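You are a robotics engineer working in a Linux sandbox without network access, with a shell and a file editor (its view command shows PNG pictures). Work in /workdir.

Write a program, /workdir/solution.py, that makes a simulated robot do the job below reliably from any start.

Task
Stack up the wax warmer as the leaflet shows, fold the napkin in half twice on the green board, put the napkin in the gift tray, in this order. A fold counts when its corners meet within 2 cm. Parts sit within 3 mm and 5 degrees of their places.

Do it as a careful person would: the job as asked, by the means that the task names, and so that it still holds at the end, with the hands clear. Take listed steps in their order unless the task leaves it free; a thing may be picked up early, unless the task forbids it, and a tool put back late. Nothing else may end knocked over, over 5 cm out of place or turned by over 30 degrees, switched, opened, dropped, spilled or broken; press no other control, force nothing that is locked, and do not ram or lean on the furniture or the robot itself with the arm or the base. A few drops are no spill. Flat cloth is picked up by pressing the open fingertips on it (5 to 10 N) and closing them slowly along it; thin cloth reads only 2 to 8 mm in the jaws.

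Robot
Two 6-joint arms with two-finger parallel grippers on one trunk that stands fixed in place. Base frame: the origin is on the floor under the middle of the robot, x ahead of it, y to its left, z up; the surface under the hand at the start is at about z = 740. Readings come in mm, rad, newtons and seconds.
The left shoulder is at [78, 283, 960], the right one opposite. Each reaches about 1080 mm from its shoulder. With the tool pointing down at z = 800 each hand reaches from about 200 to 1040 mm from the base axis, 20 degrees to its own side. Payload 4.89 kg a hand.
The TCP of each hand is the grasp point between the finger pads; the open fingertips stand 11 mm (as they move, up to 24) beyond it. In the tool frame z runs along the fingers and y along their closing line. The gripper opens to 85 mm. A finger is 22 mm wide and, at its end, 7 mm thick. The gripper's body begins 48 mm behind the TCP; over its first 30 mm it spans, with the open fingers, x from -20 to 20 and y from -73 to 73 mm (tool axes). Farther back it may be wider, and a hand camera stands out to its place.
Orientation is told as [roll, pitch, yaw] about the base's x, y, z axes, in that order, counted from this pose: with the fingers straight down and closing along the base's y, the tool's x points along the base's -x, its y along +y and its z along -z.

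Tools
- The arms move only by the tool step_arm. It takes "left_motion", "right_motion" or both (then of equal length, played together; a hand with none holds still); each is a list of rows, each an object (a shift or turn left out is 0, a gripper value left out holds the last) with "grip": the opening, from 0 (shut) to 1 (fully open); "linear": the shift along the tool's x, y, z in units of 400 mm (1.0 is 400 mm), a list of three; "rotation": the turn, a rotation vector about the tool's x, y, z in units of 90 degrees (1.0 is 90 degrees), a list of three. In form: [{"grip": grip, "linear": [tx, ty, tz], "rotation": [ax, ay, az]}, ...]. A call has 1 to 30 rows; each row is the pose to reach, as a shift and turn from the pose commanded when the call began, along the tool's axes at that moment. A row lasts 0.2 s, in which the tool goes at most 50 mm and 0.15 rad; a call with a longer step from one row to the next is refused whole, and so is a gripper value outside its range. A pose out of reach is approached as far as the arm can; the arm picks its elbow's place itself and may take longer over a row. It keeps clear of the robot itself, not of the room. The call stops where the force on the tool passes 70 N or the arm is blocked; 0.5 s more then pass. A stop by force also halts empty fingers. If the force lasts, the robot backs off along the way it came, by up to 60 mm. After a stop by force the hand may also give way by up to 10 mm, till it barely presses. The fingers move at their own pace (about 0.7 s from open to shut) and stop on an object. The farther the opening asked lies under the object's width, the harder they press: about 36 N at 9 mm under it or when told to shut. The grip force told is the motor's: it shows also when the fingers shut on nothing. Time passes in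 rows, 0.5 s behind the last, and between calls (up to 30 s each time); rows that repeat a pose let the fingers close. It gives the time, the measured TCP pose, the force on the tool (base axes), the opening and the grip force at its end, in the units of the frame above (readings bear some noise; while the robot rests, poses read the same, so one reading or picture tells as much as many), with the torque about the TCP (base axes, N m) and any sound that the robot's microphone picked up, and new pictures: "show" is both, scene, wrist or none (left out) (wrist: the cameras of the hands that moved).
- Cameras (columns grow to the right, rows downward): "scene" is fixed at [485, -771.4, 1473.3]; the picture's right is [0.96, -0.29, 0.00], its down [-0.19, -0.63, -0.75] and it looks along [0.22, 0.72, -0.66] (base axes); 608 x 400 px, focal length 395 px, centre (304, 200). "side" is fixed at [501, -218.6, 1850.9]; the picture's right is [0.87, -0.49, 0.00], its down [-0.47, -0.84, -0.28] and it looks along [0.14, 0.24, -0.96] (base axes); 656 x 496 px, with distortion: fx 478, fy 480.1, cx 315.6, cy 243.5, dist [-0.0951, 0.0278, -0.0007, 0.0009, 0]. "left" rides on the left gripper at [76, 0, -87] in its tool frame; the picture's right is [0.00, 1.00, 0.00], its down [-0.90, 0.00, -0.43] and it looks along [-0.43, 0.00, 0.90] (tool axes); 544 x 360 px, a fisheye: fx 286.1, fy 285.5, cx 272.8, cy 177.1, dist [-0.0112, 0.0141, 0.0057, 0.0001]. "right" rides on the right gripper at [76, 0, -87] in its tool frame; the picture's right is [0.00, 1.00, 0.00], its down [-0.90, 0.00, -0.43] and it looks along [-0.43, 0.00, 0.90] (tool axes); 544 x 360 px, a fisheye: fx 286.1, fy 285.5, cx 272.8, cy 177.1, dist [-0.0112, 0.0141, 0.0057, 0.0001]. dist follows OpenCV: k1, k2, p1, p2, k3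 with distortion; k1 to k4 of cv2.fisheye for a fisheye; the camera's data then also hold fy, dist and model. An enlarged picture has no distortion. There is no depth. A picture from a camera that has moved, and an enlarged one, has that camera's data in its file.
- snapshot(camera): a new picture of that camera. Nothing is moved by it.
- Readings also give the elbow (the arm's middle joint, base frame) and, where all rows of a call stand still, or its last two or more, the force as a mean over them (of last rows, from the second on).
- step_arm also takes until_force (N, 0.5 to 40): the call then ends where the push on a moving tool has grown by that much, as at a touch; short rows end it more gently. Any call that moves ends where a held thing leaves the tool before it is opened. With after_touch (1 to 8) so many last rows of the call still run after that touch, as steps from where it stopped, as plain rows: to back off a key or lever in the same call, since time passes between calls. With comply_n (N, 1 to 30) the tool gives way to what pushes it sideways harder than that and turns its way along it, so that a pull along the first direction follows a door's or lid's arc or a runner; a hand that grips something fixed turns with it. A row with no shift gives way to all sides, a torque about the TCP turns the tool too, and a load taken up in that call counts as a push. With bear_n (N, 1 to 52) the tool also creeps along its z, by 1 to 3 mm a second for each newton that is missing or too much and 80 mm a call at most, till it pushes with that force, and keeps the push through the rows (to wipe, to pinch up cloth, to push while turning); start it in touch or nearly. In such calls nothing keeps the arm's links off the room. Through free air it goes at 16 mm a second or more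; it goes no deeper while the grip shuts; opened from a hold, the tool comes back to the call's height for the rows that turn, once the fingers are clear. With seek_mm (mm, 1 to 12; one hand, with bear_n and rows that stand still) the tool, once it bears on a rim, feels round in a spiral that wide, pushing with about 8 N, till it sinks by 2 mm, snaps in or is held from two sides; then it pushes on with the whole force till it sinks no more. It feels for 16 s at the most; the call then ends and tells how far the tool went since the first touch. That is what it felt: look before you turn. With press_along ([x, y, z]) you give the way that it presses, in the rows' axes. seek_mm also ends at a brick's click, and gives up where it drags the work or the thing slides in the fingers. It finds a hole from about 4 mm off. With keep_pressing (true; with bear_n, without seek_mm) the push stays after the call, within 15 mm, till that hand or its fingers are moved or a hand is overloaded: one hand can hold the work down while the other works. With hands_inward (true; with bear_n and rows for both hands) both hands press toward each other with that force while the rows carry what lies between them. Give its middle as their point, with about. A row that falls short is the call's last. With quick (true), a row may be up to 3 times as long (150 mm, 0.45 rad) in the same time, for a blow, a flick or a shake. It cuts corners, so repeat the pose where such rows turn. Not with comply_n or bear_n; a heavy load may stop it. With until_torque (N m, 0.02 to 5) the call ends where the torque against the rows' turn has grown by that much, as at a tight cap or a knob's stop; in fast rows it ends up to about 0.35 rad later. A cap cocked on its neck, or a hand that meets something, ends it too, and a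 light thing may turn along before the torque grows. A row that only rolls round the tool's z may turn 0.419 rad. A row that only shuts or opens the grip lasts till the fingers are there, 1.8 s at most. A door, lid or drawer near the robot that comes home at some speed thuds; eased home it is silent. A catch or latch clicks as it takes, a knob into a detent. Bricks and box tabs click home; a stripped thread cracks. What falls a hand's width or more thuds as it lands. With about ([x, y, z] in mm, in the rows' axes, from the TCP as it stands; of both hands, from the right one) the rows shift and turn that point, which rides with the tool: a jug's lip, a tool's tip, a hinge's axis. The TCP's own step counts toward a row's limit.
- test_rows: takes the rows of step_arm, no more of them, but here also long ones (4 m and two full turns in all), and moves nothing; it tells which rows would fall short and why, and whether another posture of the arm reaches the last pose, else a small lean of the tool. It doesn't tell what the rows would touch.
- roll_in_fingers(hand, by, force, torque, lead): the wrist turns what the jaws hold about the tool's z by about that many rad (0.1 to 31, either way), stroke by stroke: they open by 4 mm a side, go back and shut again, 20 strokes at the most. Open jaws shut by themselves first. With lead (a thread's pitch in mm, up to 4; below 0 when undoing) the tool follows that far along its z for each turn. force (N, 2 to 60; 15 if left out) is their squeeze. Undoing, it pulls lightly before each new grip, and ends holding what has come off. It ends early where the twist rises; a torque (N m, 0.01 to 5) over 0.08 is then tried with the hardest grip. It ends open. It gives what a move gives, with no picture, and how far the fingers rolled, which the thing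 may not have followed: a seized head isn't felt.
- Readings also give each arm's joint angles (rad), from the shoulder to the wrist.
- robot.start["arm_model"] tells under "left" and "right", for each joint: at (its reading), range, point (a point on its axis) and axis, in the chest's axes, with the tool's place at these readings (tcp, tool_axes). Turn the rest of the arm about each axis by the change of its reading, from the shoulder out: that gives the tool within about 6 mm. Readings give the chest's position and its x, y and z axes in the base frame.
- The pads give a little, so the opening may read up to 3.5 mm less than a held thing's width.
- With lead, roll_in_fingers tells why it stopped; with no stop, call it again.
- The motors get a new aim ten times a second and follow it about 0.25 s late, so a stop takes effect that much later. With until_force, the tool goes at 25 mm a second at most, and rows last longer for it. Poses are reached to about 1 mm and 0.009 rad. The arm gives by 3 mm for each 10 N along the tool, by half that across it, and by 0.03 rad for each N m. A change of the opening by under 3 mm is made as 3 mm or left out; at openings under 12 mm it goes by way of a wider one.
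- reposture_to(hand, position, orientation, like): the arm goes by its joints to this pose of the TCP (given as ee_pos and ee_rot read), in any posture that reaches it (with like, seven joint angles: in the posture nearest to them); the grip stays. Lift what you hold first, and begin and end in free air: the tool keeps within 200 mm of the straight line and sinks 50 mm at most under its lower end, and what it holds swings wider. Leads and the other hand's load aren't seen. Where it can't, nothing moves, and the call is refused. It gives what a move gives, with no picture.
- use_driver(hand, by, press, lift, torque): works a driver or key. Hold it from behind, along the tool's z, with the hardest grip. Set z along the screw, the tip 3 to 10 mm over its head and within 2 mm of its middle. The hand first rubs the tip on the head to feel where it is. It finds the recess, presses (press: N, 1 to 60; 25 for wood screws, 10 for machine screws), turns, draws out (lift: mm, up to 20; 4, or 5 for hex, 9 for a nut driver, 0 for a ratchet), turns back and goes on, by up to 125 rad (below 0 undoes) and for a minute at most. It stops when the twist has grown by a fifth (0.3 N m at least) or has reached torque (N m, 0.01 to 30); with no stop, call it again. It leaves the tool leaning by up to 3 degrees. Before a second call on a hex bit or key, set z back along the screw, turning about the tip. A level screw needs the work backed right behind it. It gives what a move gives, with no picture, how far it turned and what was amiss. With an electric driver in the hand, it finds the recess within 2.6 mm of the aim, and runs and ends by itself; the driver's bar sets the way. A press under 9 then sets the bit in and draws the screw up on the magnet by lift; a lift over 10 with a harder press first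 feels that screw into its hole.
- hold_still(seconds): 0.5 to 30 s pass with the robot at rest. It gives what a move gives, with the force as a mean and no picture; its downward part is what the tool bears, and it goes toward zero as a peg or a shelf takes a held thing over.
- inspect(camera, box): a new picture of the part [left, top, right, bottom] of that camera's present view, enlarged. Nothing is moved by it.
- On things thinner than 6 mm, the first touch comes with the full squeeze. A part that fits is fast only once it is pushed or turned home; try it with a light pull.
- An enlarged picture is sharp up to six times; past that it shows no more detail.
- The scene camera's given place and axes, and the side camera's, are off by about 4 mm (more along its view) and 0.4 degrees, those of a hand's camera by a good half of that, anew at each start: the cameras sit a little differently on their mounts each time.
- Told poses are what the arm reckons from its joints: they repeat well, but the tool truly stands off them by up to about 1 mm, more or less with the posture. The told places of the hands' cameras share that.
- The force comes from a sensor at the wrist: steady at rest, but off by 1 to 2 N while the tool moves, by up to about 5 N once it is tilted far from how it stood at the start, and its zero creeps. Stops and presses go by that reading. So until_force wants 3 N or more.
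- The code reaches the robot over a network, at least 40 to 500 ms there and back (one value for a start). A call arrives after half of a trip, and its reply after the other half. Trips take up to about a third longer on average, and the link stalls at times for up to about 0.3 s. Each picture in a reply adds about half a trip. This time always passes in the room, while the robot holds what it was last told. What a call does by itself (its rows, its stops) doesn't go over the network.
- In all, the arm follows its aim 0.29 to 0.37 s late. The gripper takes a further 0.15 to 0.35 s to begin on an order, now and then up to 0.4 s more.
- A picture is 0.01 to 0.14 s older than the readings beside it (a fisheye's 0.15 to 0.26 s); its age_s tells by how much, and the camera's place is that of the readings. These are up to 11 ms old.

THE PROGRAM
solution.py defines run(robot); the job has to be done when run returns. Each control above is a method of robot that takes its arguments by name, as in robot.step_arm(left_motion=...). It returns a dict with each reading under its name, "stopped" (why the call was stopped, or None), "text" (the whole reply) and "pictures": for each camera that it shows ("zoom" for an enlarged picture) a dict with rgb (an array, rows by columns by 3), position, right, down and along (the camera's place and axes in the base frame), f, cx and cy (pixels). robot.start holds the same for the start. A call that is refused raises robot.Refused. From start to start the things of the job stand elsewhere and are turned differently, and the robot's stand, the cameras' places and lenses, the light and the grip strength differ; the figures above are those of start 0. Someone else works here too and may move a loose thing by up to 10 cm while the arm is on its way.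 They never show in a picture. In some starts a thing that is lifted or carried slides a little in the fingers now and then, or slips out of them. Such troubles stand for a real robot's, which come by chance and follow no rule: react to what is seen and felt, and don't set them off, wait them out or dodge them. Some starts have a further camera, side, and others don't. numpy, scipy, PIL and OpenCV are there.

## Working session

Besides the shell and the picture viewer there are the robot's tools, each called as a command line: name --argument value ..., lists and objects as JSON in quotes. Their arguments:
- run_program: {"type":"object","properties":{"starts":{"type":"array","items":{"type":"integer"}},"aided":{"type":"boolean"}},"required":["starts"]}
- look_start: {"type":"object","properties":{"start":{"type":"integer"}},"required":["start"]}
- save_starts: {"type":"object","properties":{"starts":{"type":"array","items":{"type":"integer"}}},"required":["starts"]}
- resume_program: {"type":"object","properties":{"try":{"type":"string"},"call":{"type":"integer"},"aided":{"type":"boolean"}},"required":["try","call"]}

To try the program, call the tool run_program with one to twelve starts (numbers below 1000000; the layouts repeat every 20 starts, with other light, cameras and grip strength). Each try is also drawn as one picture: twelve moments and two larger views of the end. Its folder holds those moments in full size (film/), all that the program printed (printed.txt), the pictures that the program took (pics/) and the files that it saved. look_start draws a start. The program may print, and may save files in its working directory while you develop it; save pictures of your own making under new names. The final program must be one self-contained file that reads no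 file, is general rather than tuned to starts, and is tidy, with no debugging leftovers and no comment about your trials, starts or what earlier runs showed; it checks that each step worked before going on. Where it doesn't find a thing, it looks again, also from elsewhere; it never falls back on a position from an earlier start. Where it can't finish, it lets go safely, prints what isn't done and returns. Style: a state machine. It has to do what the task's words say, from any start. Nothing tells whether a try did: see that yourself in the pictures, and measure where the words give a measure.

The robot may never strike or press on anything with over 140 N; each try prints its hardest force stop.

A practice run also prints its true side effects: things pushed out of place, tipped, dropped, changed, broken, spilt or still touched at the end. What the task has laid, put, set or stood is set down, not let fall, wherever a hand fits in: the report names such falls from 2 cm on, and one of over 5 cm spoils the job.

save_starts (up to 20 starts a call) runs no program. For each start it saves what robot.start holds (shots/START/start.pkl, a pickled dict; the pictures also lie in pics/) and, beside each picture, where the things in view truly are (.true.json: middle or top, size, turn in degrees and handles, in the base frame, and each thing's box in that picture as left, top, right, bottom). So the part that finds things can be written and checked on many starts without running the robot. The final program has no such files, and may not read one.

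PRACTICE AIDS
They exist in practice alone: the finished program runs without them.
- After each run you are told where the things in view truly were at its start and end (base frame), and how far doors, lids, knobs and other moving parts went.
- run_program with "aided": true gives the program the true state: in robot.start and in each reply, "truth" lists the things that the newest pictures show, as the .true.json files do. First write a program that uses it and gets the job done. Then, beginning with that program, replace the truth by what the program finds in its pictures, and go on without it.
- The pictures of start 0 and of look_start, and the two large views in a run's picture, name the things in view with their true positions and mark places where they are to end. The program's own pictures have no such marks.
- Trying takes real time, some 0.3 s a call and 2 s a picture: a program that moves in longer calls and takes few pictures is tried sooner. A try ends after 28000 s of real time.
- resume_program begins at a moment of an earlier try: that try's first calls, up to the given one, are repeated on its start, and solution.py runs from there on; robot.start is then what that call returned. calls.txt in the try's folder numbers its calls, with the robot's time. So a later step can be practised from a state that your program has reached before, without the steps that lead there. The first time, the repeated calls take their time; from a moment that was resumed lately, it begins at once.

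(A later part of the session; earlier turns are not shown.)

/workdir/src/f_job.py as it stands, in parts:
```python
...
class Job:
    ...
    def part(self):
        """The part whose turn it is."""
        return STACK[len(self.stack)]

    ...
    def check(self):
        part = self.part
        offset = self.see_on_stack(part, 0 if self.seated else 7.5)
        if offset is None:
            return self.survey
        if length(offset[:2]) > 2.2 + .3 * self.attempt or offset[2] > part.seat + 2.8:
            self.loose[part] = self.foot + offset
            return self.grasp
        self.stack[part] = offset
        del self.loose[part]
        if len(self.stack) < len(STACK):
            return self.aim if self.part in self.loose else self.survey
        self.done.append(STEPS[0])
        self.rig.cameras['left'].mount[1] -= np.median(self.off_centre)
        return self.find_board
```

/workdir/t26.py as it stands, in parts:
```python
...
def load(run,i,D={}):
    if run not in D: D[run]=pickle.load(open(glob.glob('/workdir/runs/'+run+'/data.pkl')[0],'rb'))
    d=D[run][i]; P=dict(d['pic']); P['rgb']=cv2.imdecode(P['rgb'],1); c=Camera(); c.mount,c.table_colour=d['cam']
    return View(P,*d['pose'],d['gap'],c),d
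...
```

View /workdir/view/q.png

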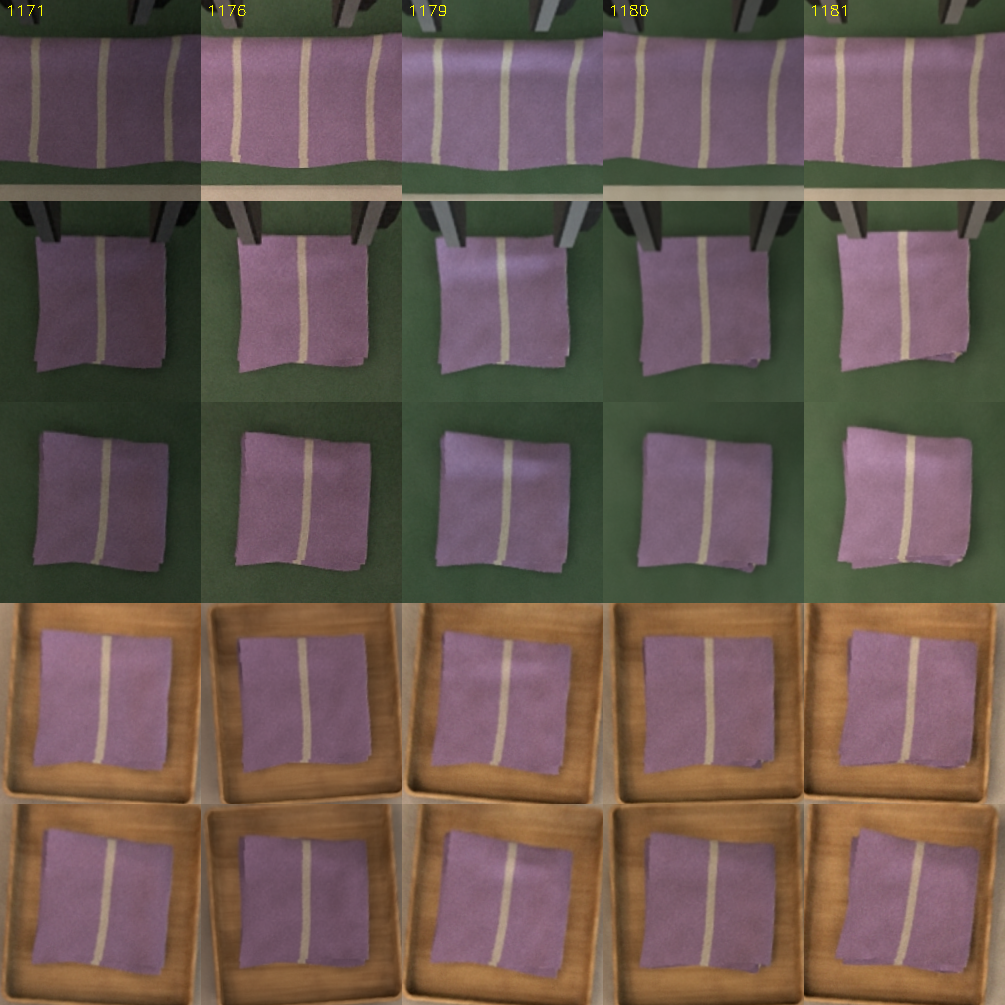

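```bash
cd /workdir; cat > t30.py <<'E'
import pickle,numpy as np,sys,glob
for f in sorted(sum((glob.glob('runs/%s_*/data.pkl'%r) for r in sys.argv[1:]),[])):
    D=pickle.load(open(f,'rb')); C=np.array(D[0]['truth']['napkin']['own_corners'],float) if 'napkin' in D[0]['truth'] else None
    if C is None: C=np.array([d for d in D if 'napkin' in d['truth']][0]['truth']['napkin']['own_corners'],float)
    fi=sorted(np.argsort(C[:,0])[2:],key=lambda i:-C[i,1]); ni=sorted(np.argsort(C[:,0])[:2],key=lambda i:-C[i,1]); o=[fi[0],ni[0],fi[1],ni[1]]
    out=[]
    for d in D:
        if d['tag'].startswith(('see_nap','check_tray')):
            C=np.array(d['truth']['napkin']['own_corners'],float)[o]; m=np.linalg.norm(C[:,None]-C[None],axis=2).max()
            s=d['tag'][0]+''.join('(%d,%d)'%tuple((c-C[0])[:2]) for c in C[1:])+'=%.0f'%m
            if d['tag'][0]=='c':
                t=d['truth']['gift tray']; s+=' off(%d,%d)'%tuple(np.subtract(d['truth']['napkin']['centre'],t.get('top',t.get('centre')))[:2])
            if m<100 and (not out or out[-1]!=s): out.append(s)
    print(f[5:18],*out)
E
python t30.py 111 112
```

```text
111_start1160 s(-11,-3)(6,-3)(-2,-13)=17 s(-8,-1)(2,-1)(-6,-9)=11 c(-11,-1)(3,-2)(-4,-6)=14 off(-2,2) c(-7,0)(2,-1)(-5,-4)=9 off(2,-1)
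111_start1161 s(-15,-3)(4,-4)(-6,-15)=19 s(-9,-1)(3,-1)(-8,-11)=15 c(-12,-2)(3,-3)(-6,-8)=15 off(-4,5) c(-8,0)(3,-1)(-6,-5)=11 off(-1,0)
111_start1162 s(-10,0)(5,-5)(-4,-13)=16 s(-8,0)(1,-2)(-8,-10)=13 c(-11,-1)(2,-4)(-5,-7)=13 off(1,5) c(-8,0)(1,-3)(-6,-4)=10 off(5,0)
111_start1163 s(-12,0)(6,-1)(-4,-11)=18 s(-9,0)(4,0)(-7,-7)=13 c(-9,0)(4,-1)(-4,-7)=13 off(-2,6) c(-8,1)(3,0)(-6,-5)=11 off(1,3)
111_start1164 s(-13,-2)(3,-6)(-4,-14)=17 s(-9,-2)(0,-3)(-7,-11)=13 c(-10,-1)(1,-4)(-4,-7)=11 off(-3,1) c(-8,-1)(0,-3)(-5,-5)=8 off(-1,-3)
111_start1165 s(-9,1)(8,0)(-1,-9)=17 s(-8,1)(4,1)(-5,-6)=12 c(-11,1)(5,-1)(-3,-4)=16 off(-4,6) c(-9,1)(4,0)(-5,-2)=13 off(0,1)
111_start1166 s(3,0)(13,-5)(10,-20)=22 s(10,-2)(6,-5)(1,-20)=20 c(2,-9)(8,-4)(7,-19)=20 off(0,11) c(2,-11)(5,-3)(3,-18)=18 off(5,2)
111_start1167 s(-12,-1)(5,-4)(-2,-12)=17 s(-9,0)(2,-1)(-6,-7)=11 c(-11,-1)(4,-3)(-2,-6)=15 off(4,8) c(-8,0)(3,-2)(-3,-4)=11 off(9,4)
111_start1168 s(-13,-2)(8,-1)(-5,-13)=21 s(-11,-2)(6,0)(-7,-9)=17 c(-13,-2)(5,0)(-5,-7)=18 off(2,4) c(-9,-1)(4,0)(-6,-6)=13 off(7,0)
111_start1169 s(-8,-3)(0,0)(-8,-14)=16 s(-3,-6)(-11,4)(-22,-9)=24 c(-14,-17)(-10,5)(-23,-5)=24 off(5,9) c(-20,-12)(-23,14)(-35,5)=35 off(10,-8)
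111_start1170 s(-11,0)(8,-1)(-3,-10)=19 s(-10,1)(4,1)(-6,-6)=14 c(-12,0)(6,-1)(-3,-5)=18 off(-2,6) c(-9,1)(5,1)(-5,-3)=14 off(2,3)
111_start1171 s(-11,-4)(9,-3)(1,-14)=20 s(-8,-2)(4,-1)(-4,-10)=12 c(-10,-1)(4,-2)(-3,-7)=14 off(2,3) c(-6,1)(3,-1)(-4,-5)=9 off(5,1)
112_start1169 s(-12,-2)(8,-1)(-4,-12)=20 s(-10,-1)(5,0)(-8,-10)=16 c(-12,-1)(6,-1)(-4,-6)=18 off(-2,7) c(-10,0)(5,0)(-6,-4)=15 off(0,3)
112_start1171 s(-12,-3)(6,-4)(-2,-13)=18 s(-9,-1)(3,-1)(-6,-9)=12 c(-10,0)(4,-3)(-4,-6)=14 off(0,4) c(-9,0)(2,-2)(-5,-5)=11 off(3,1)
112_start1172 s(-14,-4)(6,-5)(-3,-13)=20 s(-9,-1)(3,-1)(-6,-9)=12 c(-11,-1)(4,-1)(-4,-6)=15 off(1,2) c(-8,0)(3,-1)(-5,-5)=11 off(3,0)
112_start1173 s(-11,0)(5,-4)(-4,-13)=17 s(-9,1)(2,-1)(-7,-9)=12 c(-11,-1)(4,-2)(-4,-6)=15 off(-2,5) c(-9,-1)(2,-1)(-5,-5)=11 off(1,2)
112_start1174 s(-13,-2)(5,-4)(-3,-15)=18 s(-10,0)(1,-1)(-8,-10)=13 c(-12,0)(3,-2)(-4,-6)=15 off(-5,5) c(-10,0)(1,-1)(-6,-5)=11 off(-2,3)
112_start1175 s(-11,-2)(6,-4)(-4,-15)=17 s(-9,-1)(3,-2)(-8,-10)=14 c(-12,-2)(4,-2)(-5,-7)=16 off(-1,5) c(-9,-1)(3,-1)(-6,-6)=12 off(4,2)
112_start1176 s(-14,-3)(6,-2)(12,-29)=37 s(-10,-1)(3,0)(7,-26)=31 c(-12,-1)(4,-1)(-2,-6)=16 off(3,6) c(-8,0)(3,-1)(-3,-5)=11 off(6,2)
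112_start1177 s(-13,-3)(6,-6)(-3,-13)=19 s(-9,0)(3,-1)(-7,-8)=12 c(-11,0)(5,-3)(-3,-7)=16 off(-2,1) c(-8,0)(3,-1)(-5,-5)=11 off(0,-2)
112_start1178 s(-13,-3)(5,-5)(-4,-13)=18 s(-9,-1)(2,-2)(-7,-9)=11 c(-10,1)(3,-2)(-4,-6)=13 off(1,0) c(-9,1)(1,-1)(-6,-4)=10 off(4,-3)
112_start1179 s(-12,-4)(6,-1)(-4,-15)=18 s(-8,-1)(4,0)(-7,-11)=16 c(-10,0)(4,-2)(-5,-7)=14 off(0,7) c(-8,0)(3,-1)(-6,-6)=11 off(2,4)
112_start1180 s(-17,-3)(4,-3)(-5,-12)=21 s(-10,-1)(1,-1)(-8,-10)=13 c(-12,-1)(2,-2)(-5,-6)=14 off(1,2) c(-8,1)(-1,-2)(-8,-6)=10 off(6,0)
112_start1181 s(-15,-2)(-4,-14)(-11,-20)=23 s(-8,1)(-8,-9)(-15,-14)=21 c(-13,-1)(-7,-8)(-12,-8)=15 off(-1,-12) c(-8,2)(-8,-7)(-14,-6)=15 off(1,-13)
```

```bash
cd /workdir; python - <<'E'
p='src/f_job.py'; s=open(p).read()
s=s.replace("""        if offset is None:
            return self.survey
""","""        if offset is None:
            self.slipped_at = self.foot + UP * (part.seat + 10)
            return self.survey
""")
open(p,'w').write(s)
E
cp -r src src_ctx13; cat src/*.py > solution.py; python -c "import solution"; grep -n "FI\b\|FY\b\|NI\b" solution.py; wc solution.py
```

```text
 1177  7031 58648 solution.py
```

run_program --starts '[2002,2003,2004,2005,2006,2007,2008,2009,2010,2011,2012,2013]'

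```text
start 2002: the program ran to its end; ended at 593 s after 345 calls; force stops 0; side effects: none; picture: runs/113_start2002/film.png
truly, at the start (base frame, mm): warmer foot middle [743.0, 181.0, 750.0], turned 16.0 degrees; tealight cup middle [598.0, 156.0, 749.0], turned 165.0 degrees; tealight middle [848.0, 404.0, 756.0], turned -18.0 degrees; warmer sleeve middle [710.0, 287.0, 775.0], turned -91.0 degrees; copper collar middle [896.0, 222.0, 749.0], turned 101.0 degrees; melting dish middle [928.0, 312.0, 750.0], turned 38.0 degrees; wax tart middle [628.0, 260.0, 748.0], turned 148.0 degrees; pierced dome middle [624.0, 411.0, 760.0], turned 13.0 degrees; napkin middle [749.0, -82.0, 744.0], its own corners [[588.0, 46.0, 745.0], [619.0, -233.0, 745.0], [902.0, -206.0, 745.0], [870.0, 74.0, 745.0]], 100% lying open; green board top [760.0, -70.0, 744.0], turned -90.0 degrees; gift tray top [684.0, -377.0, 745.0], turned -92.0 degrees; gift tray middle [684.0, -377.0, 751.0], turned -92.0 degrees; wax tablet middle [755.0, 670.0, 789.0], turned -82.0 degrees; folded class t-shirt middle [802.0, 677.0, 771.0], turned -89.0 degrees; folded class t-shirt middle [794.0, 669.0, 750.0], turned -91.0 degrees
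truly, at the end (base frame, mm): warmer foot middle [744.0, 180.0, 750.0], turned 16.0 degrees; tealight cup middle [744.0, 180.0, 758.0], turned 165.0 degrees; tealight middle [744.0, 180.0, 769.0], turned -17.0 degrees; warmer sleeve middle [744.0, 181.0, 789.0], turned -90.0 degrees; copper collar middle [744.0, 181.0, 826.0], turned 101.0 degrees; melting dish middle [744.0, 181.0, 839.0], turned 38.0 degrees; wax tart middle [744.0, 180.0, 849.0], turned 148.0 degrees; pierced dome middle [744.0, 181.0, 863.0], turned 15.0 degrees; napkin middle [682.0, -371.0, 748.0], its own corners [[613.0, -299.0, 748.0], [617.0, -301.0, 746.0], [627.0, -298.0, 746.0], [623.0, -298.0, 747.0]], 28% lying open; green board top [760.0, -70.0, 744.0], turned -90.0 degrees; gift tray top [684.0, -377.0, 745.0], turned -92.0 degrees; gift tray middle [684.0, -377.0, 751.0], turned -92.0 degrees; wax tablet middle [755.0, 670.0, 789.0], turned -82.0 degrees
Done: stack the wax warmer
Done: fold the napkin twice
Done: put the napkin in the gift tray

start 2003: the program ran to its end; ended at 651 s after 344 calls; force stops 0; side effects: none; picture: runs/113_start2003/film.png
truly, at the start (base frame, mm): warmer foot middle [571.0, 376.0, 750.0], turned 90.0 degrees; tealight cup middle [702.0, 510.0, 749.0], turned -157.0 degrees; tealight middle [561.0, 591.0, 756.0], turned 104.0 degrees; warmer sleeve middle [860.0, 506.0, 775.0], turned -115.0 degrees; copper collar middle [678.0, 359.0, 749.0], turned -174.0 degrees; melting dish middle [797.0, 358.0, 750.0], turned -168.0 degrees; wax tart middle [631.0, 508.0, 748.0], turned -3.0 degrees; pierced dome middle [765.0, 609.0, 760.0], turned 167.0 degrees; napkin middle [693.0, 104.0, 744.0], its own corners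 [[541.0, 243.0, 745.0], [553.0, -38.0, 745.0], [837.0, -30.0, 745.0], [824.0, 251.0, 745.0]], 100% lying open; green board top [710.0, 80.0, 744.0], turned -90.0 degrees; gift tray top [722.0, -231.0, 745.0], turned -90.0 degrees; wax tablet middle [705.0, 820.0, 789.0], turned -82.0 degrees; gift tray middle [722.0, -231.0, 751.0], turned -90.0 degrees
truly, at the end (base frame, mm): warmer foot middle [571.0, 376.0, 750.0], turned 90.0 degrees; tealight cup middle [571.0, 376.0, 758.0], turned -157.0 degrees; tealight middle [570.0, 376.0, 769.0], turned 103.0 degrees; warmer sleeve middle [571.0, 377.0, 789.0], turned -115.0 degrees; copper collar middle [571.0, 377.0, 826.0], turned 156.0 degrees; melting dish middle [571.0, 377.0, 839.0], turned -169.0 degrees; wax tart middle [571.0, 378.0, 849.0], turned -3.0 degrees; pierced dome middle [571.0, 377.0, 863.0], turned 167.0 degrees; napkin middle [730.0, -231.0, 748.0], its own corners [[661.0, -158.0, 748.0], [665.0, -163.0, 746.0], [673.0, -159.0, 747.0], [670.0, -158.0, 748.0]], 28% lying open; green board top [710.0, 80.0, 744.0], turned -90.0 degrees; gift tray top [722.0, -231.0, 745.0], turned -90.0 degrees; gift tray middle [722.0, -231.0, 751.0], turned -90.0 degrees
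Done: stack the wax warmer
Done: fold the napkin twice
Done: put the napkin in the gift tray

start 2004: the program ran to its end; ended at 612 s after 344 calls; force stops 0; side effects: none; picture: runs/113_start2004/film.png
truly, at the start (base frame, mm): warmer foot middle [710.0, 198.0, 750.0], turned -101.0 degrees; tealight cup middle [586.0, 279.0, 749.0], turned 157.0 degrees; tealight middle [853.0, 237.0, 756.0], turned 144.0 degrees; warmer sleeve middle [808.0, 434.0, 775.0], turned -10.0 degrees; copper collar middle [771.0, 308.0, 749.0], turned -12.0 degrees; melting dish middle [863.0, 341.0, 750.0], turned 36.0 degrees; wax tart middle [526.0, 217.0, 748.0], turned 88.0 degrees; pierced dome middle [598.0, 404.0, 760.0], turned 116.0 degrees; napkin middle [735.0, -79.0, 744.0], its own corners [[593.0, 70.0, 745.0], [585.0, -211.0, 745.0], [869.0, -223.0, 745.0], [876.0, 58.0, 745.0]], 100% lying open; green board top [710.0, -70.0, 744.0], turned -90.0 degrees; gift tray top [743.0, -371.0, 745.0], turned -91.0 degrees; gift tray middle [743.0, -371.0, 751.0], turned -91.0 degrees
truly, at the end (base frame, mm): warmer foot middle [710.0, 198.0, 750.0], turned -101.0 degrees; tealight cup middle [710.0, 199.0, 758.0], turned 157.0 degrees; tealight middle [710.0, 199.0, 769.0], turned 145.0 degrees; warmer sleeve middle [710.0, 199.0, 789.0], turned -10.0 degrees; copper collar middle [710.0, 198.0, 826.0], turned -11.0 degrees; melting dish middle [710.0, 198.0, 839.0], turned 36.0 degrees; wax tart middle [711.0, 198.0, 849.0], turned 88.0 degrees; pierced dome middle [711.0, 198.0, 863.0], turned 115.0 degrees; napkin middle [744.0, -370.0, 748.0], its own corners [[676.0, -297.0, 748.0], [679.0, -301.0, 746.0], [687.0, -297.0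, 747.0], [685.0, -296.0, 748.0]], 27% lying open; green board top [710.0, -70.0, 744.0], turned -90.0 degrees; gift tray top [743.0, -371.0, 745.0], turned -91.0 degrees; gift tray middle [743.0, -371.0, 751.0], turned -91.0 degrees; wax tablet middle [705.0, 670.0, 789.0], turned -82.0 degrees; folded class t-shirt middle [752.0, 677.0, 771.0], turned -89.0 degrees; folded class t-shirt middle [744.0, 669.0, 750.0], turned -91.0 degrees
Done: stack the wax warmer
Done: fold the napkin twice
Done: put the napkin in the gift tray

start 2005: the program ran to its end; ended at 717 s after 386 calls; force stops 0; side effects: none; picture: runs/113_start2005/film.png
truly, at the start (base frame, mm): warmer foot middle [593.0, 191.0, 750.0], turned -23.0 degrees; tealight cup middle [488.0, 136.0, 749.0], turned 76.0 degrees; tealight middle [547.0, 314.0, 756.0], turned 45.0 degrees; warmer sleeve middle [652.0, 431.0, 775.0], turned 28.0 degrees; copper collar middle [773.0, 224.0, 749.0], turned -44.0 degrees; melting dish middle [819.0, 115.0, 750.0], turned -3.0 degrees; wax tart middle [730.0, 115.0, 748.0], turned -89.0 degrees; pierced dome middle [810.0, 401.0, 760.0], turned -162.0 degrees; napkin middle [630.0, -131.0, 744.0], its own corners [[488.0, 18.0, 745.0], [481.0, -263.0, 745.0], [764.0, -275.0, 745.0], [771.0, 6.0, 745.0]], 100% lying open; green board top [660.0, -120.0, 744.0], turned -90.0 degrees; gift tray top [609.0, -428.0, 745.0], turned -96.0 degrees; gift tray middle [609.0, -428.0, 751.0], turned -96.0 degrees; wax tablet middle [655.0, 620.0, 789.0], turned -82.0 degrees; folded class t-shirt middle [702.0, 627.0, 771.0], turned -89.0 degrees; folded class t-shirt middle [694.0, 619.0, 750.0], turned -91.0 degrees
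truly, at the end (base frame, mm): warmer foot middle [593.0, 190.0, 750.0], turned -23.0 degrees; tealight cup middle [593.0, 190.0, 758.0], turned 75.0 degrees; tealight middle [592.0, 190.0, 769.0], turned 46.0 degrees; warmer sleeve middle [593.0, 190.0, 789.0], turned 34.0 degrees; copper collar middle [593.0, 189.0, 826.0], turned -41.0 degrees; melting dish middle [593.0, 190.0, 839.0], turned -6.0 degrees; wax tart middle [593.0, 190.0, 849.0], turned -88.0 degrees; pierced dome middle [593.0, 190.0, 863.0], turned -164.0 degrees; napkin middle [612.0, -426.0, 748.0], its own corners [[550.0, -347.0, 748.0], [554.0, -353.0, 746.0], [560.0, -349.0, 747.0], [559.0, -348.0, 748.0]], 28% lying open; green board top [660.0, -120.0, 744.0], turned -90.0 degrees; gift tray top [609.0, -428.0, 745.0], turned -96.0 degrees; gift tray middle [609.0, -428.0, 751.0], turned -96.0 degrees; wax tablet middle [655.0, 620.0, 789.0], turned -82.0 degrees; folded class t-shirt middle [702.0, 627.0, 771.0], turned -89.0 degrees; folded class t-shirt middle [694.0, 619.0, 750.0], turned -91.0 degrees
Done: stack the wax warmer
Done: fold the napkin twice
Done: put the napkin in the gift tray

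start 2006: the program ran to its end; ended at 575 s after 344 calls; force stops 0; side effects: none; picture: runs/113_start2006/film.png
truly, at the start (base frame, mm): warmer foot middle [709.0, 308.0, 750.0], turned -37.0 degrees; tealight cup middle [599.0, 502.0, 749.0], turned -176.0 degrees; tealight middle [584.0, 269.0, 756.0], turned 93.0 degrees; warmer sleeve middle [700.0, 556.0, 775.0], turned -8.0 degrees; copper collar middle [850.0, 349.0, 749.0], turned -26.0 degrees; melting dish middle [605.0, 421.0, 750.0], turned -99.0 degrees; wax tart middle [778.0, 411.0, 748.0], turned 89.0 degrees; pierced dome middle [831.0, 536.0, 760.0], turned 85.0 degrees; napkin middle [736.0, 24.0, 744.0], its own corners [[586.0, 165.0, 745.0], [594.0, -116.0, 745.0], [878.0, -112.0, 745.0], [869.0, 169.0, 745.0]], 100% lying open; green board top [710.0, 30.0, 744.0], turned -90.0 degrees; gift tray top [684.0, -283.0, 745.0], turned -83.0 degrees; gift tray middle [684.0, -283.0, 751.0], turned -83.0 degrees
truly, at the end (base frame, mm): warmer foot middle [710.0, 308.0, 750.0], turned -37.0 degrees; tealight cup middle [709.0, 308.0, 758.0], turned -176.0 degrees; tealight middle [709.0, 308.0, 769.0], turned 93.0 degrees; warmer sleeve middle [710.0, 307.0, 789.0], turned -8.0 degrees; copper collar middle [709.0, 308.0, 826.0], turned -26.0 degrees; melting dish middle [710.0, 308.0, 839.0], turned -100.0 degrees; wax tart middle [711.0, 308.0, 849.0], turned 88.0 degrees; pierced dome middle [710.0, 307.0, 863.0], turned 84.0 degrees; napkin middle [687.0, -279.0, 748.0], its own corners [[615.0, -210.0, 749.0], [615.0, -218.0, 746.0], [625.0, -210.0, 746.0], [623.0, -210.0, 747.0]], 26% lying open; green board top [710.0, 30.0, 744.0], turned -90.0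 degrees; gift tray top [684.0, -283.0, 745.0], turned -83.0 degrees; gift tray middle [684.0, -283.0, 751.0], turned -83.0 degrees
Done: stack the wax warmer
Done: fold the napkin twice
Done: put the napkin in the gift tray

start 2007: the program ran to its end; ended at 610 s after 345 calls; force stops 0; side effects: none; picture: runs/113_start2007/film.png
truly, at the start (base frame, mm): warmer foot middle [636.0, 286.0, 750.0], turned -152.0 degrees; tealight cup middle [746.0, 153.0, 749.0], turned -97.0 degrees; tealight middle [785.0, 236.0, 756.0], turned 50.0 degrees; warmer sleeve middle [760.0, 330.0, 775.0], turned -53.0 degrees; copper collar middle [746.0, 481.0, 749.0], turned 53.0 degrees; melting dish middle [876.0, 267.0, 750.0], turned 101.0 degrees; wax tart middle [632.0, 447.0, 748.0], turned -145.0 degrees; pierced dome middle [875.0, 364.0, 760.0], turned 10.0 degrees; napkin middle [780.0, -79.0, 744.0], its own corners [[626.0, 58.0, 745.0], [642.0, -222.0, 745.0], [925.0, -212.0, 745.0], [909.0, 69.0, 745.0]], 100% lying open; green board top [760.0, -70.0, 744.0], turned -90.0 degrees; gift tray top [787.0, -393.0, 745.0], turned -84.0 degrees
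truly, at the end (base frame, mm): warmer foot middle [636.0, 285.0, 750.0], turned -152.0 degrees; tealight cup middle [636.0, 285.0, 758.0], turned -98.0 degrees; tealight middle [636.0, 286.0, 769.0], turned 71.0 degrees; warmer sleeve middle [636.0, 285.0, 789.0], turned -54.0 degrees; copper collar middle [637.0, 285.0, 826.0], turned 53.0 degrees; melting dish middle [637.0, 286.0, 839.0], turned 101.0 degrees; wax tart middle [637.0, 285.0, 849.0], turned -146.0 degrees; pierced dome middle [637.0, 285.0, 863.0], turned 10.0 degrees; napkin middle [786.0, -391.0, 748.0], its own corners [[712.0, -324.0, 748.0], [716.0, -326.0, 746.0], [724.0, -323.0, 747.0], [721.0, -322.0, 748.0]], 28% lying open; green board top [760.0, -70.0, 744.0], turned -90.0 degrees; gift tray top [787.0, -393.0, 745.0], turned -84.0 degrees; gift tray middle [787.0, -393.0, 751.0], turned -84.0 degrees; wax tablet middle [755.0, 670.0, 789.0], turned -82.0 degrees
Done: stack the wax warmer
Done: fold the napkin twice
Done: put the napkin in the gift tray

start 2008: the program ran to its end; ended at 764 s after 371 calls; force stops 0; side effects: none; picture: runs/113_start2008/film.png
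truly, at the start (base frame, mm): warmer foot middle [685.0, 350.0, 750.0], turned -18.0 degrees; tealight cup middle [679.0, 475.0, 749.0], turned -101.0 degrees; tealight middle [918.0, 487.0, 756.0], turned -168.0 degrees; warmer sleeve middle [579.0, 553.0, 775.0], turned -18.0 degrees; copper collar middle [809.0, 358.0, 749.0], turned -105.0 degrees; melting dish middle [906.0, 330.0, 750.0], turned -62.0 degrees; wax tart middle [562.0, 473.0, 748.0], turned -94.0 degrees; pierced dome middle [768.0, 543.0, 760.0], turned 84.0 degrees; napkin middle [699.0, 84.0, 744.0], its own corners [[570.0, 244.0, 745.0], [539.0, -35.0, 745.0], [820.0, -71.0, 745.0], [851.0, 209.0, 745.0]], 100% lying open; green board top [710.0, 80.0, 744.0], turned -90.0 degrees; gift tray top [734.0, -233.0, 745.0], turned -85.0 degrees; gift tray middle [734.0, -233.0, 751.0], turned -85.0 degrees
truly, at the end (base frame, mm): warmer foot middle [685.0, 349.0, 750.0], turned -18.0 degrees; tealight cup middle [684.0, 349.0, 758.0], turned -104.0 degrees; tealight middle [684.0, 349.0, 769.0], turned -169.0 degrees; warmer sleeve middle [685.0, 349.0, 789.0], turned -16.0 degrees; copper collar middle [684.0, 349.0, 826.0], turned -75.0 degrees; melting dish middle [684.0, 350.0, 839.0], turned -62.0 degrees; wax tart middle [685.0, 349.0, 849.0], turned -94.0 degrees; pierced dome middle [684.0, 349.0, 863.0], turned 81.0 degrees; napkin middle [739.0, -225.0, 748.0], its own corners [[667.0, -154.0, 748.0], [671.0, -159.0, 746.0], [680.0, -155.0, 746.0], [676.0, -154.0, 747.0]], 28% lying open; green board top [710.0, 80.0, 744.0], turned -90.0 degrees; gift tray top [734.0, -233.0, 745.0], turned -85.0 degrees; gift tray middle [734.0, -233.0, 751.0], turned -85.0 degrees
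Done: stack the wax warmer
Done: fold the napkin twice
Done: put the napkin in the gift tray

start 2009: the program ran to its end; ended at 684 s after 371 calls; force stops 0; side effects: none; picture: runs/113_start2009/film.png
truly, at the start (base frame, mm): warmer foot middle [758.0, 332.0, 750.0], turned -146.0 degrees; tealight cup middle [597.0, 308.0, 749.0], turned -103.0 degrees; tealight middle [688.0, 456.0, 756.0], turned -16.0 degrees; warmer sleeve middle [624.0, 563.0, 775.0], turned -122.0 degrees; copper collar middle [879.0, 326.0, 749.0], turned 35.0 degrees; melting dish middle [921.0, 452.0, 750.0], turned -92.0 degrees; wax tart middle [628.0, 374.0, 748.0], turned 143.0 degrees; pierced dome middle [803.0, 498.0, 760.0], turned 72.0 degrees; napkin middle [762.0, 63.0, 744.0], its own corners [[623.0, 215.0, 745.0], [610.0, -66.0, 745.0], [893.0, -84.0, 745.0], [906.0, 197.0, 745.0]], 100% lying open; green board top [760.0, 80.0, 744.0], turned -90.0 degrees; gift tray top [696.0, -245.0, 745.0], turned -94.0 degrees; gift tray middle [696.0, -245.0, 751.0], turned -94.0 degrees
truly, at the end (base frame, mm): warmer foot middle [758.0, 331.0, 750.0], turned -146.0 degrees; tealight cup middle [758.0, 332.0, 758.0], turned -103.0 degrees; tealight middle [758.0, 332.0, 769.0], turned -16.0 degrees; warmer sleeve middle [758.0, 332.0, 789.0], turned -123.0 degrees; copper collar middle [758.0, 332.0, 826.0], turned 5.0 degrees; melting dish middle [759.0, 332.0, 839.0], turned -92.0 degrees; wax tart middle [760.0, 332.0, 849.0], turned 144.0 degrees; pierced dome middle [759.0, 332.0, 863.0], turned 72.0 degrees; napkin middle [700.0, -245.0, 748.0], its own corners [[637.0, -168.0, 748.0], [635.0, -177.0, 746.0], [645.0, -170.0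, 747.0], [644.0, -168.0, 748.0]], 27% lying open; green board top [760.0, 80.0, 744.0], turned -90.0 degrees; gift tray top [696.0, -245.0, 745.0], turned -94.0 degrees; gift tray middle [696.0, -245.0, 751.0], turned -94.0 degrees
Done: stack the wax warmer
Done: fold the napkin twice
Done: put the napkin in the gift tray

start 2010: the program ran to its end; ended at 613 s after 359 calls; force stops 0; side effects: none; picture: runs/113_start2010/film.png
truly, at the start (base frame, mm): warmer foot middle [633.0, 242.0, 750.0], turned 112.0 degrees; tealight cup middle [524.0, 439.0, 749.0], turned -129.0 degrees; tealight middle [470.0, 275.0, 756.0], turned 38.0 degrees; warmer sleeve middle [775.0, 291.0, 775.0], turned -74.0 degrees; copper collar middle [683.0, 357.0, 749.0], turned -85.0 degrees; melting dish middle [802.0, 190.0, 750.0], turned 80.0 degrees; wax tart middle [647.0, 528.0, 748.0], turned 32.0 degrees; pierced dome middle [782.0, 395.0, 760.0], turned -149.0 degrees; napkin middle [598.0, -9.0, 744.0], its own corners [[453.0, 138.0, 745.0], [451.0, -144.0, 745.0], [735.0, -151.0, 745.0], [736.0, 131.0, 745.0]], 100% lying open; green board top [610.0, -20.0, 744.0], turned -90.0 degrees; gift tray top [586.0, -322.0, 745.0], turned -87.0 degrees; warmer leaflet middle [963.0, 255.0, 873.0], turned -91.0 degrees; gift tray middle [586.0, -322.0, 751.0], turned -87.0 degrees; wax tablet middle [605.0, 720.0, 789.0], turned -82.0 degrees
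truly, at the end (base frame, mm): warmer foot middle [633.0, 242.0, 750.0], turned 112.0 degrees; tealight cup middle [633.0, 241.0, 758.0], turned -129.0 degrees; tealight middle [633.0, 242.0, 769.0], turned 37.0 degrees; warmer sleeve middle [633.0, 241.0, 789.0], turned -74.0 degrees; copper collar middle [633.0, 242.0, 826.0], turned -85.0 degrees; melting dish middle [634.0, 242.0, 839.0], turned 80.0 degrees; wax tart middle [635.0, 241.0, 849.0], turned 33.0 degrees; pierced dome middle [634.0, 241.0, 863.0], turned -149.0 degrees; napkin middle [597.0, -328.0, 749.0], its own corners [[534.0, -248.0, 746.0], [545.0, -254.0, 746.0], [555.0, -249.0, 746.0], [543.0, -248.0, 746.0]], 27% lying open; green board top [610.0, -20.0, 744.0], turned -90.0 degrees; gift tray top [586.0, -322.0, 745.0], turned -87.0 degrees; gift tray middle [586.0, -322.0, 751.0], turned -87.0 degrees; wax tablet middle [605.0, 720.0, 789.0], turned -82.0 degrees; folded class t-shirt middle [652.0, 727.0, 771.0], turned -89.0 degrees; folded class t-shirt middle [644.0, 719.0, 750.0], turned -91.0 degrees
Done: stack the wax warmer
Done: fold the napkin twice
Done: put the napkin in the gift tray

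start 2011: the program ran to its end; ended at 1128 s after 752 calls; force stops 0; side effects: none; picture: runs/113_start2011/film.png
truly, at the start (base frame, mm): warmer foot middle [735.0, 266.0, 750.0], turned 47.0 degrees; tealight cup middle [675.0, 430.0, 749.0], turned -20.0 degrees; tealight middle [937.0, 512.0, 756.0], turned 103.0 degrees; warmer sleeve middle [665.0, 515.0, 775.0], turned -119.0 degrees; copper collar middle [874.0, 277.0, 749.0], turned 70.0 degrees; melting dish middle [787.0, 411.0, 750.0], turned -56.0 degrees; wax tart middle [609.0, 394.0, 748.0], turned 169.0 degrees; pierced dome middle [900.0, 426.0, 760.0], turned -139.0 degrees; napkin middle [732.0, 6.0, 744.0], its own corners [[588.0, 154.0, 745.0], [584.0, -128.0, 745.0], [868.0, -137.0, 745.0], [871.0, 145.0, 745.0]], 100% lying open; green board top [760.0, 30.0, 744.0], turned -90.0 degrees; gift tray top [743.0, -293.0, 745.0], turned -94.0 degrees; gift tray middle [743.0, -293.0, 751.0], turned -94.0 degrees
truly, at the end (base frame, mm): warmer foot middle [733.0, 267.0, 750.0], turned 47.0 degrees; tealight cup middle [733.0, 267.0, 758.0], turned 20.0 degrees; tealight middle [733.0, 266.0, 769.0], turned 102.0 degrees; warmer sleeve middle [733.0, 266.0, 789.0], turned -120.0 degrees; copper collar middle [808.0, 268.0, 749.0], turned 70.0 degrees; melting dish middle [787.0, 411.0, 750.0], turned -56.0 degrees; wax tart middle [609.0, 394.0, 748.0], turned 169.0 degrees; pierced dome middle [900.0, 426.0, 760.0], turned -139.0 degrees; napkin middle [732.0, 6.0, 744.0], its own corners [[588.0, 154.0, 745.0], [584.0, -128.0, 745.0], [868.0, -137.0, 745.0], [871.0, 145.0, 745.0]], 100% lying open; green board top [760.0, 30.0, 744.0], turned -90.0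 degrees; gift tray top [743.0, -293.0, 745.0], turned -94.0 degrees; gift tray middle [743.0, -293.0, 751.0], turned -94.0 degrees
Stopped: no success in the step "aim".
NOT DONE: stack the wax warmer
NOT DONE: fold the napkin twice
NOT DONE: put the napkin in the gift tray

start 2012: the program ran to its end; ended at 633 s after 345 calls; force stops 0; side effects: none; picture: runs/113_start2012/film.png
truly, at the start (base frame, mm): warmer foot middle [753.0, 316.0, 750.0], turned -11.0 degrees; tealight cup middle [577.0, 472.0, 749.0], turned -13.0 degrees; tealight middle [592.0, 550.0, 756.0], turned -22.0 degrees; warmer sleeve middle [672.0, 428.0, 775.0], turned -22.0 degrees; copper collar middle [880.0, 329.0, 749.0], turned 47.0 degrees; melting dish middle [677.0, 591.0, 750.0], turned -117.0 degrees; wax tart middle [750.0, 411.0, 748.0], turned -24.0 degrees; pierced dome middle [873.0, 442.0, 760.0], turned 123.0 degrees; napkin middle [704.0, 66.0, 744.0], its own corners [[553.0, 207.0, 745.0], [563.0, -75.0, 745.0], [846.0, -70.0, 745.0], [836.0, 212.0, 745.0]], 100% lying open; green board top [710.0, 80.0, 744.0], turned -90.0 degrees; gift tray top [772.0, -232.0, 745.0], turned -85.0 degrees; gift tray middle [772.0, -232.0, 751.0], turned -85.0 degrees
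truly, at the end (base frame, mm): warmer foot middle [753.0, 316.0, 750.0], turned -11.0 degrees; tealight cup middle [753.0, 316.0, 758.0], turned -15.0 degrees; tealight middle [752.0, 316.0, 769.0], turned -16.0 degrees; warmer sleeve middle [752.0, 316.0, 789.0], turned -19.0 degrees; copper collar middle [753.0, 316.0, 826.0], turned 78.0 degrees; melting dish middle [753.0, 316.0, 839.0], turned -117.0 degrees; wax tart middle [755.0, 316.0, 849.0], turned 16.0 degrees; pierced dome middle [753.0, 316.0, 863.0], turned 128.0 degrees; napkin middle [776.0, -230.0, 748.0], its own corners [[704.0, -162.0, 748.0], [704.0, -170.0, 746.0], [713.0, -162.0, 747.0], [710.0, -161.0, 748.0]], 26% lying open; green board top [710.0, 80.0, 744.0], turned -90.0 degrees; gift tray top [772.0, -232.0, 745.0], turned -85.0 degrees; gift tray middle [772.0, -232.0, 751.0], turned -85.0 degrees
Done: stack the wax warmer
Done: fold the napkin twice
Done: put the napkin in the gift tray

start 2013: the program ran to its end; ended at 708 s after 345 calls; force stops 0; side effects: none; picture: runs/113_start2013/film.png
truly, at the start (base frame, mm): warmer foot middle [763.0, 259.0, 750.0], turned -79.0 degrees; tealight cup middle [645.0, 275.0, 749.0], turned 24.0 degrees; tealight middle [970.0, 331.0, 756.0], turned 123.0 degrees; warmer sleeve middle [681.0, 406.0, 775.0], turned -102.0 degrees; copper collar middle [864.0, 216.0, 749.0], turned -91.0 degrees; melting dish middle [862.0, 313.0, 750.0], turned 92.0 degrees; wax tart middle [861.0, 447.0, 748.0], turned 42.0 degrees; pierced dome middle [955.0, 425.0, 760.0], turned 161.0 degrees; napkin middle [736.0, -41.0, 744.0], its own corners [[593.0, 108.0, 745.0], [587.0, -173.0, 745.0], [870.0, -185.0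, 745.0], [876.0, 97.0, 745.0]], 100% lying open; green board top [760.0, -20.0, 744.0], turned -90.0 degrees; gift tray top [707.0, -343.0, 745.0], turned -87.0 degrees; gift tray middle [707.0, -343.0, 751.0], turned -87.0 degrees
truly, at the end (base frame, mm): warmer foot middle [763.0, 259.0, 750.0], turned -79.0 degrees; tealight cup middle [764.0, 259.0, 758.0], turned 23.0 degrees; tealight middle [763.0, 259.0, 769.0], turned 123.0 degrees; warmer sleeve middle [763.0, 259.0, 789.0], turned -101.0 degrees; copper collar middle [763.0, 258.0, 826.0], turned -111.0 degrees; melting dish middle [763.0, 259.0, 839.0], turned 103.0 degrees; wax tart middle [764.0, 259.0, 849.0], turned 42.0 degrees; pierced dome middle [764.0, 259.0, 863.0], turned 162.0 degrees; napkin middle [711.0, -340.0, 748.0], its own corners [[638.0, -270.0, 748.0], [641.0, -276.0, 746.0], [649.0, -272.0, 747.0], [646.0, -271.0, 748.0]], 27% lying open; green board top [760.0, -20.0, 744.0], turned -90.0 degrees; gift tray top [707.0, -343.0, 745.0], turned -87.0 degrees; gift tray middle [707.0, -343.0, 751.0], turned -87.0 degrees; wax tablet middle [755.0, 720.0, 789.0], turned -82.0 degrees
Done: stack the wax warmer
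Done: fold the napkin twice
Done: put the napkin in the gift tray
```

```bash
cd /workdir; ls runs/113_start2011/pics | grep png | head -120 | tr '\n' ' '; sed -n 125,200p runs/113_start2011/calls.txt | tr '\n' ';'
```

```text
000_left.png 000_right.png 000_scene.png 000_side.png 005_left.png 008_left.png 012_left.png 015_left.png 019_left.png 023_left.png 028_left.png 038_zoom.png 042_zoom.png 046_zoom.png 050_zoom.png 054_left.png 057_left.png 061_left.png 065_left.png 069_left.png 072_left.png 077_zoom.png 082_left.png 087_zoom.png 096_zoom.png 102_zoom.png 107_left.png 113_zoom.png 122_zoom.png 128_zoom.png 133_left.png 138_zoom.png 147_zoom.png 152_zoom.png 157_left.png 165_left.png 168_left.png 171_left.png 174_left.png 178_left.png 181_left.png 185_left.png 188_left.png 191_left.png 194_left.png 199_zoom.png 203_left.png 208_left.png 211_left.png 214_left.png 217_left.png 221_left.png 224_left.png 227_left.png 231_left.png 234_left.png 237_left.png 241_zoom.png 246_left.png 250_left.png 253_left.png 256_left.png 260_left.png 263_left.png 266_left.png 269_left.png 273_left.png 276_left.png 279_left.png 283_zoom.png 288_left.png 292_left.png 295_left.png 298_left.png 301_left.png 304_left.png 308_left.png 311_left.png 314_left.png 317_left.png 320_left.png 325_zoom.png 329_left.png 333_left.png 336_left.png 339_left.png 343_left.png 346_left.png 349_left.png 352_left.png 355_left.png 359_left.png 362_left.png 366_zoom.png 370_left.png 374_left.png 378_left.png 381_left.png 384_left.png 387_left.png 390_left.png 393_left.png 397_left.png 400_left.png 403_left.png 407_zoom.png 411_left.png 415_left.png 419_left.png 422_left.png 425_left.png 428_left.png 431_left.png 434_left.png 437_left.png 441_left.png 444_left.png 448_zoom.png 452_left.png 456_left.png 125 209.6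 s hold_still;126 209.7 s inspect;127 211.4 s step_arm;128 215.1 s step_arm;129 216.2 s hold_still;130 216.4 s snapshot;131 218.8 s step_arm;132 221.5 s step_arm;133 223.6 s step_arm;134 224.9 s step_arm;135 227.5 s step_arm;136 228.7 s hold_still;137 228.9 s snapshot;138 230.5 s step_arm;139 231.7 s hold_still;140 231.8 s snapshot;141 233.6 s step_arm;142 234.7 s hold_still;143 234.9 s snapshot;144 236.9 s step_arm;145 238.1 s hold_still;146 238.2 s snapshot;147 240.0 s step_arm;148 241.2 s hold_still;149 241.3 s snapshot;150 243.3 s step_arm;151 244.4 s hold_still;152 244.6 s snapshot;153 253.1 s step_arm;154 254.3 s hold_still;155 254.4 s snapshot;156 255.8 s step_arm;157 257.0 s hold_still;158 257.1 s snapshot;159 258.7 s step_arm;160 259.9 s hold_still;161 260.0 s snapshot;162 261.6 s step_arm;163 262.8 s hold_still;164 262.9 s snapshot;165 267.9 s step_arm;166 269.5 s step_arm;167 270.6 s hold_still;168 270.7 s inspect;169 272.5 s step_arm;170 276.2 s step_arm;171 277.3 s hold_still;172 277.4 s snapshot;173 279.5 s step_arm;174 282.9 s step_arm;175 284.0 s hold_still;176 284.1 s snapshot;177 286.6 s step_arm;178 287.7 s hold_still;179 287.9 s snapshot;180 289.7 s step_arm;181 290.8 s hold_still;182 291.0 s snapshot;183 293.0 s step_arm;184 294.1 s hold_still;185 294.2 s snapshot;186 296.9 s step_arm;187 298.0 s hold_still;188 298.2 s snapshot;189 300.0 s step_arm;190 301.1 s hold_still;191 301.2 s snapshot;192 310.5 s step_arm;193 311.6 s hold_still;194 311.8 s snapshot;195 313.2 s step_arm;196 314.4 s hold_still;197 314.5 s snapshot;198 316.8 s step_arm;199 317.9 s hold_still;200 318.0 s snapshot;
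```

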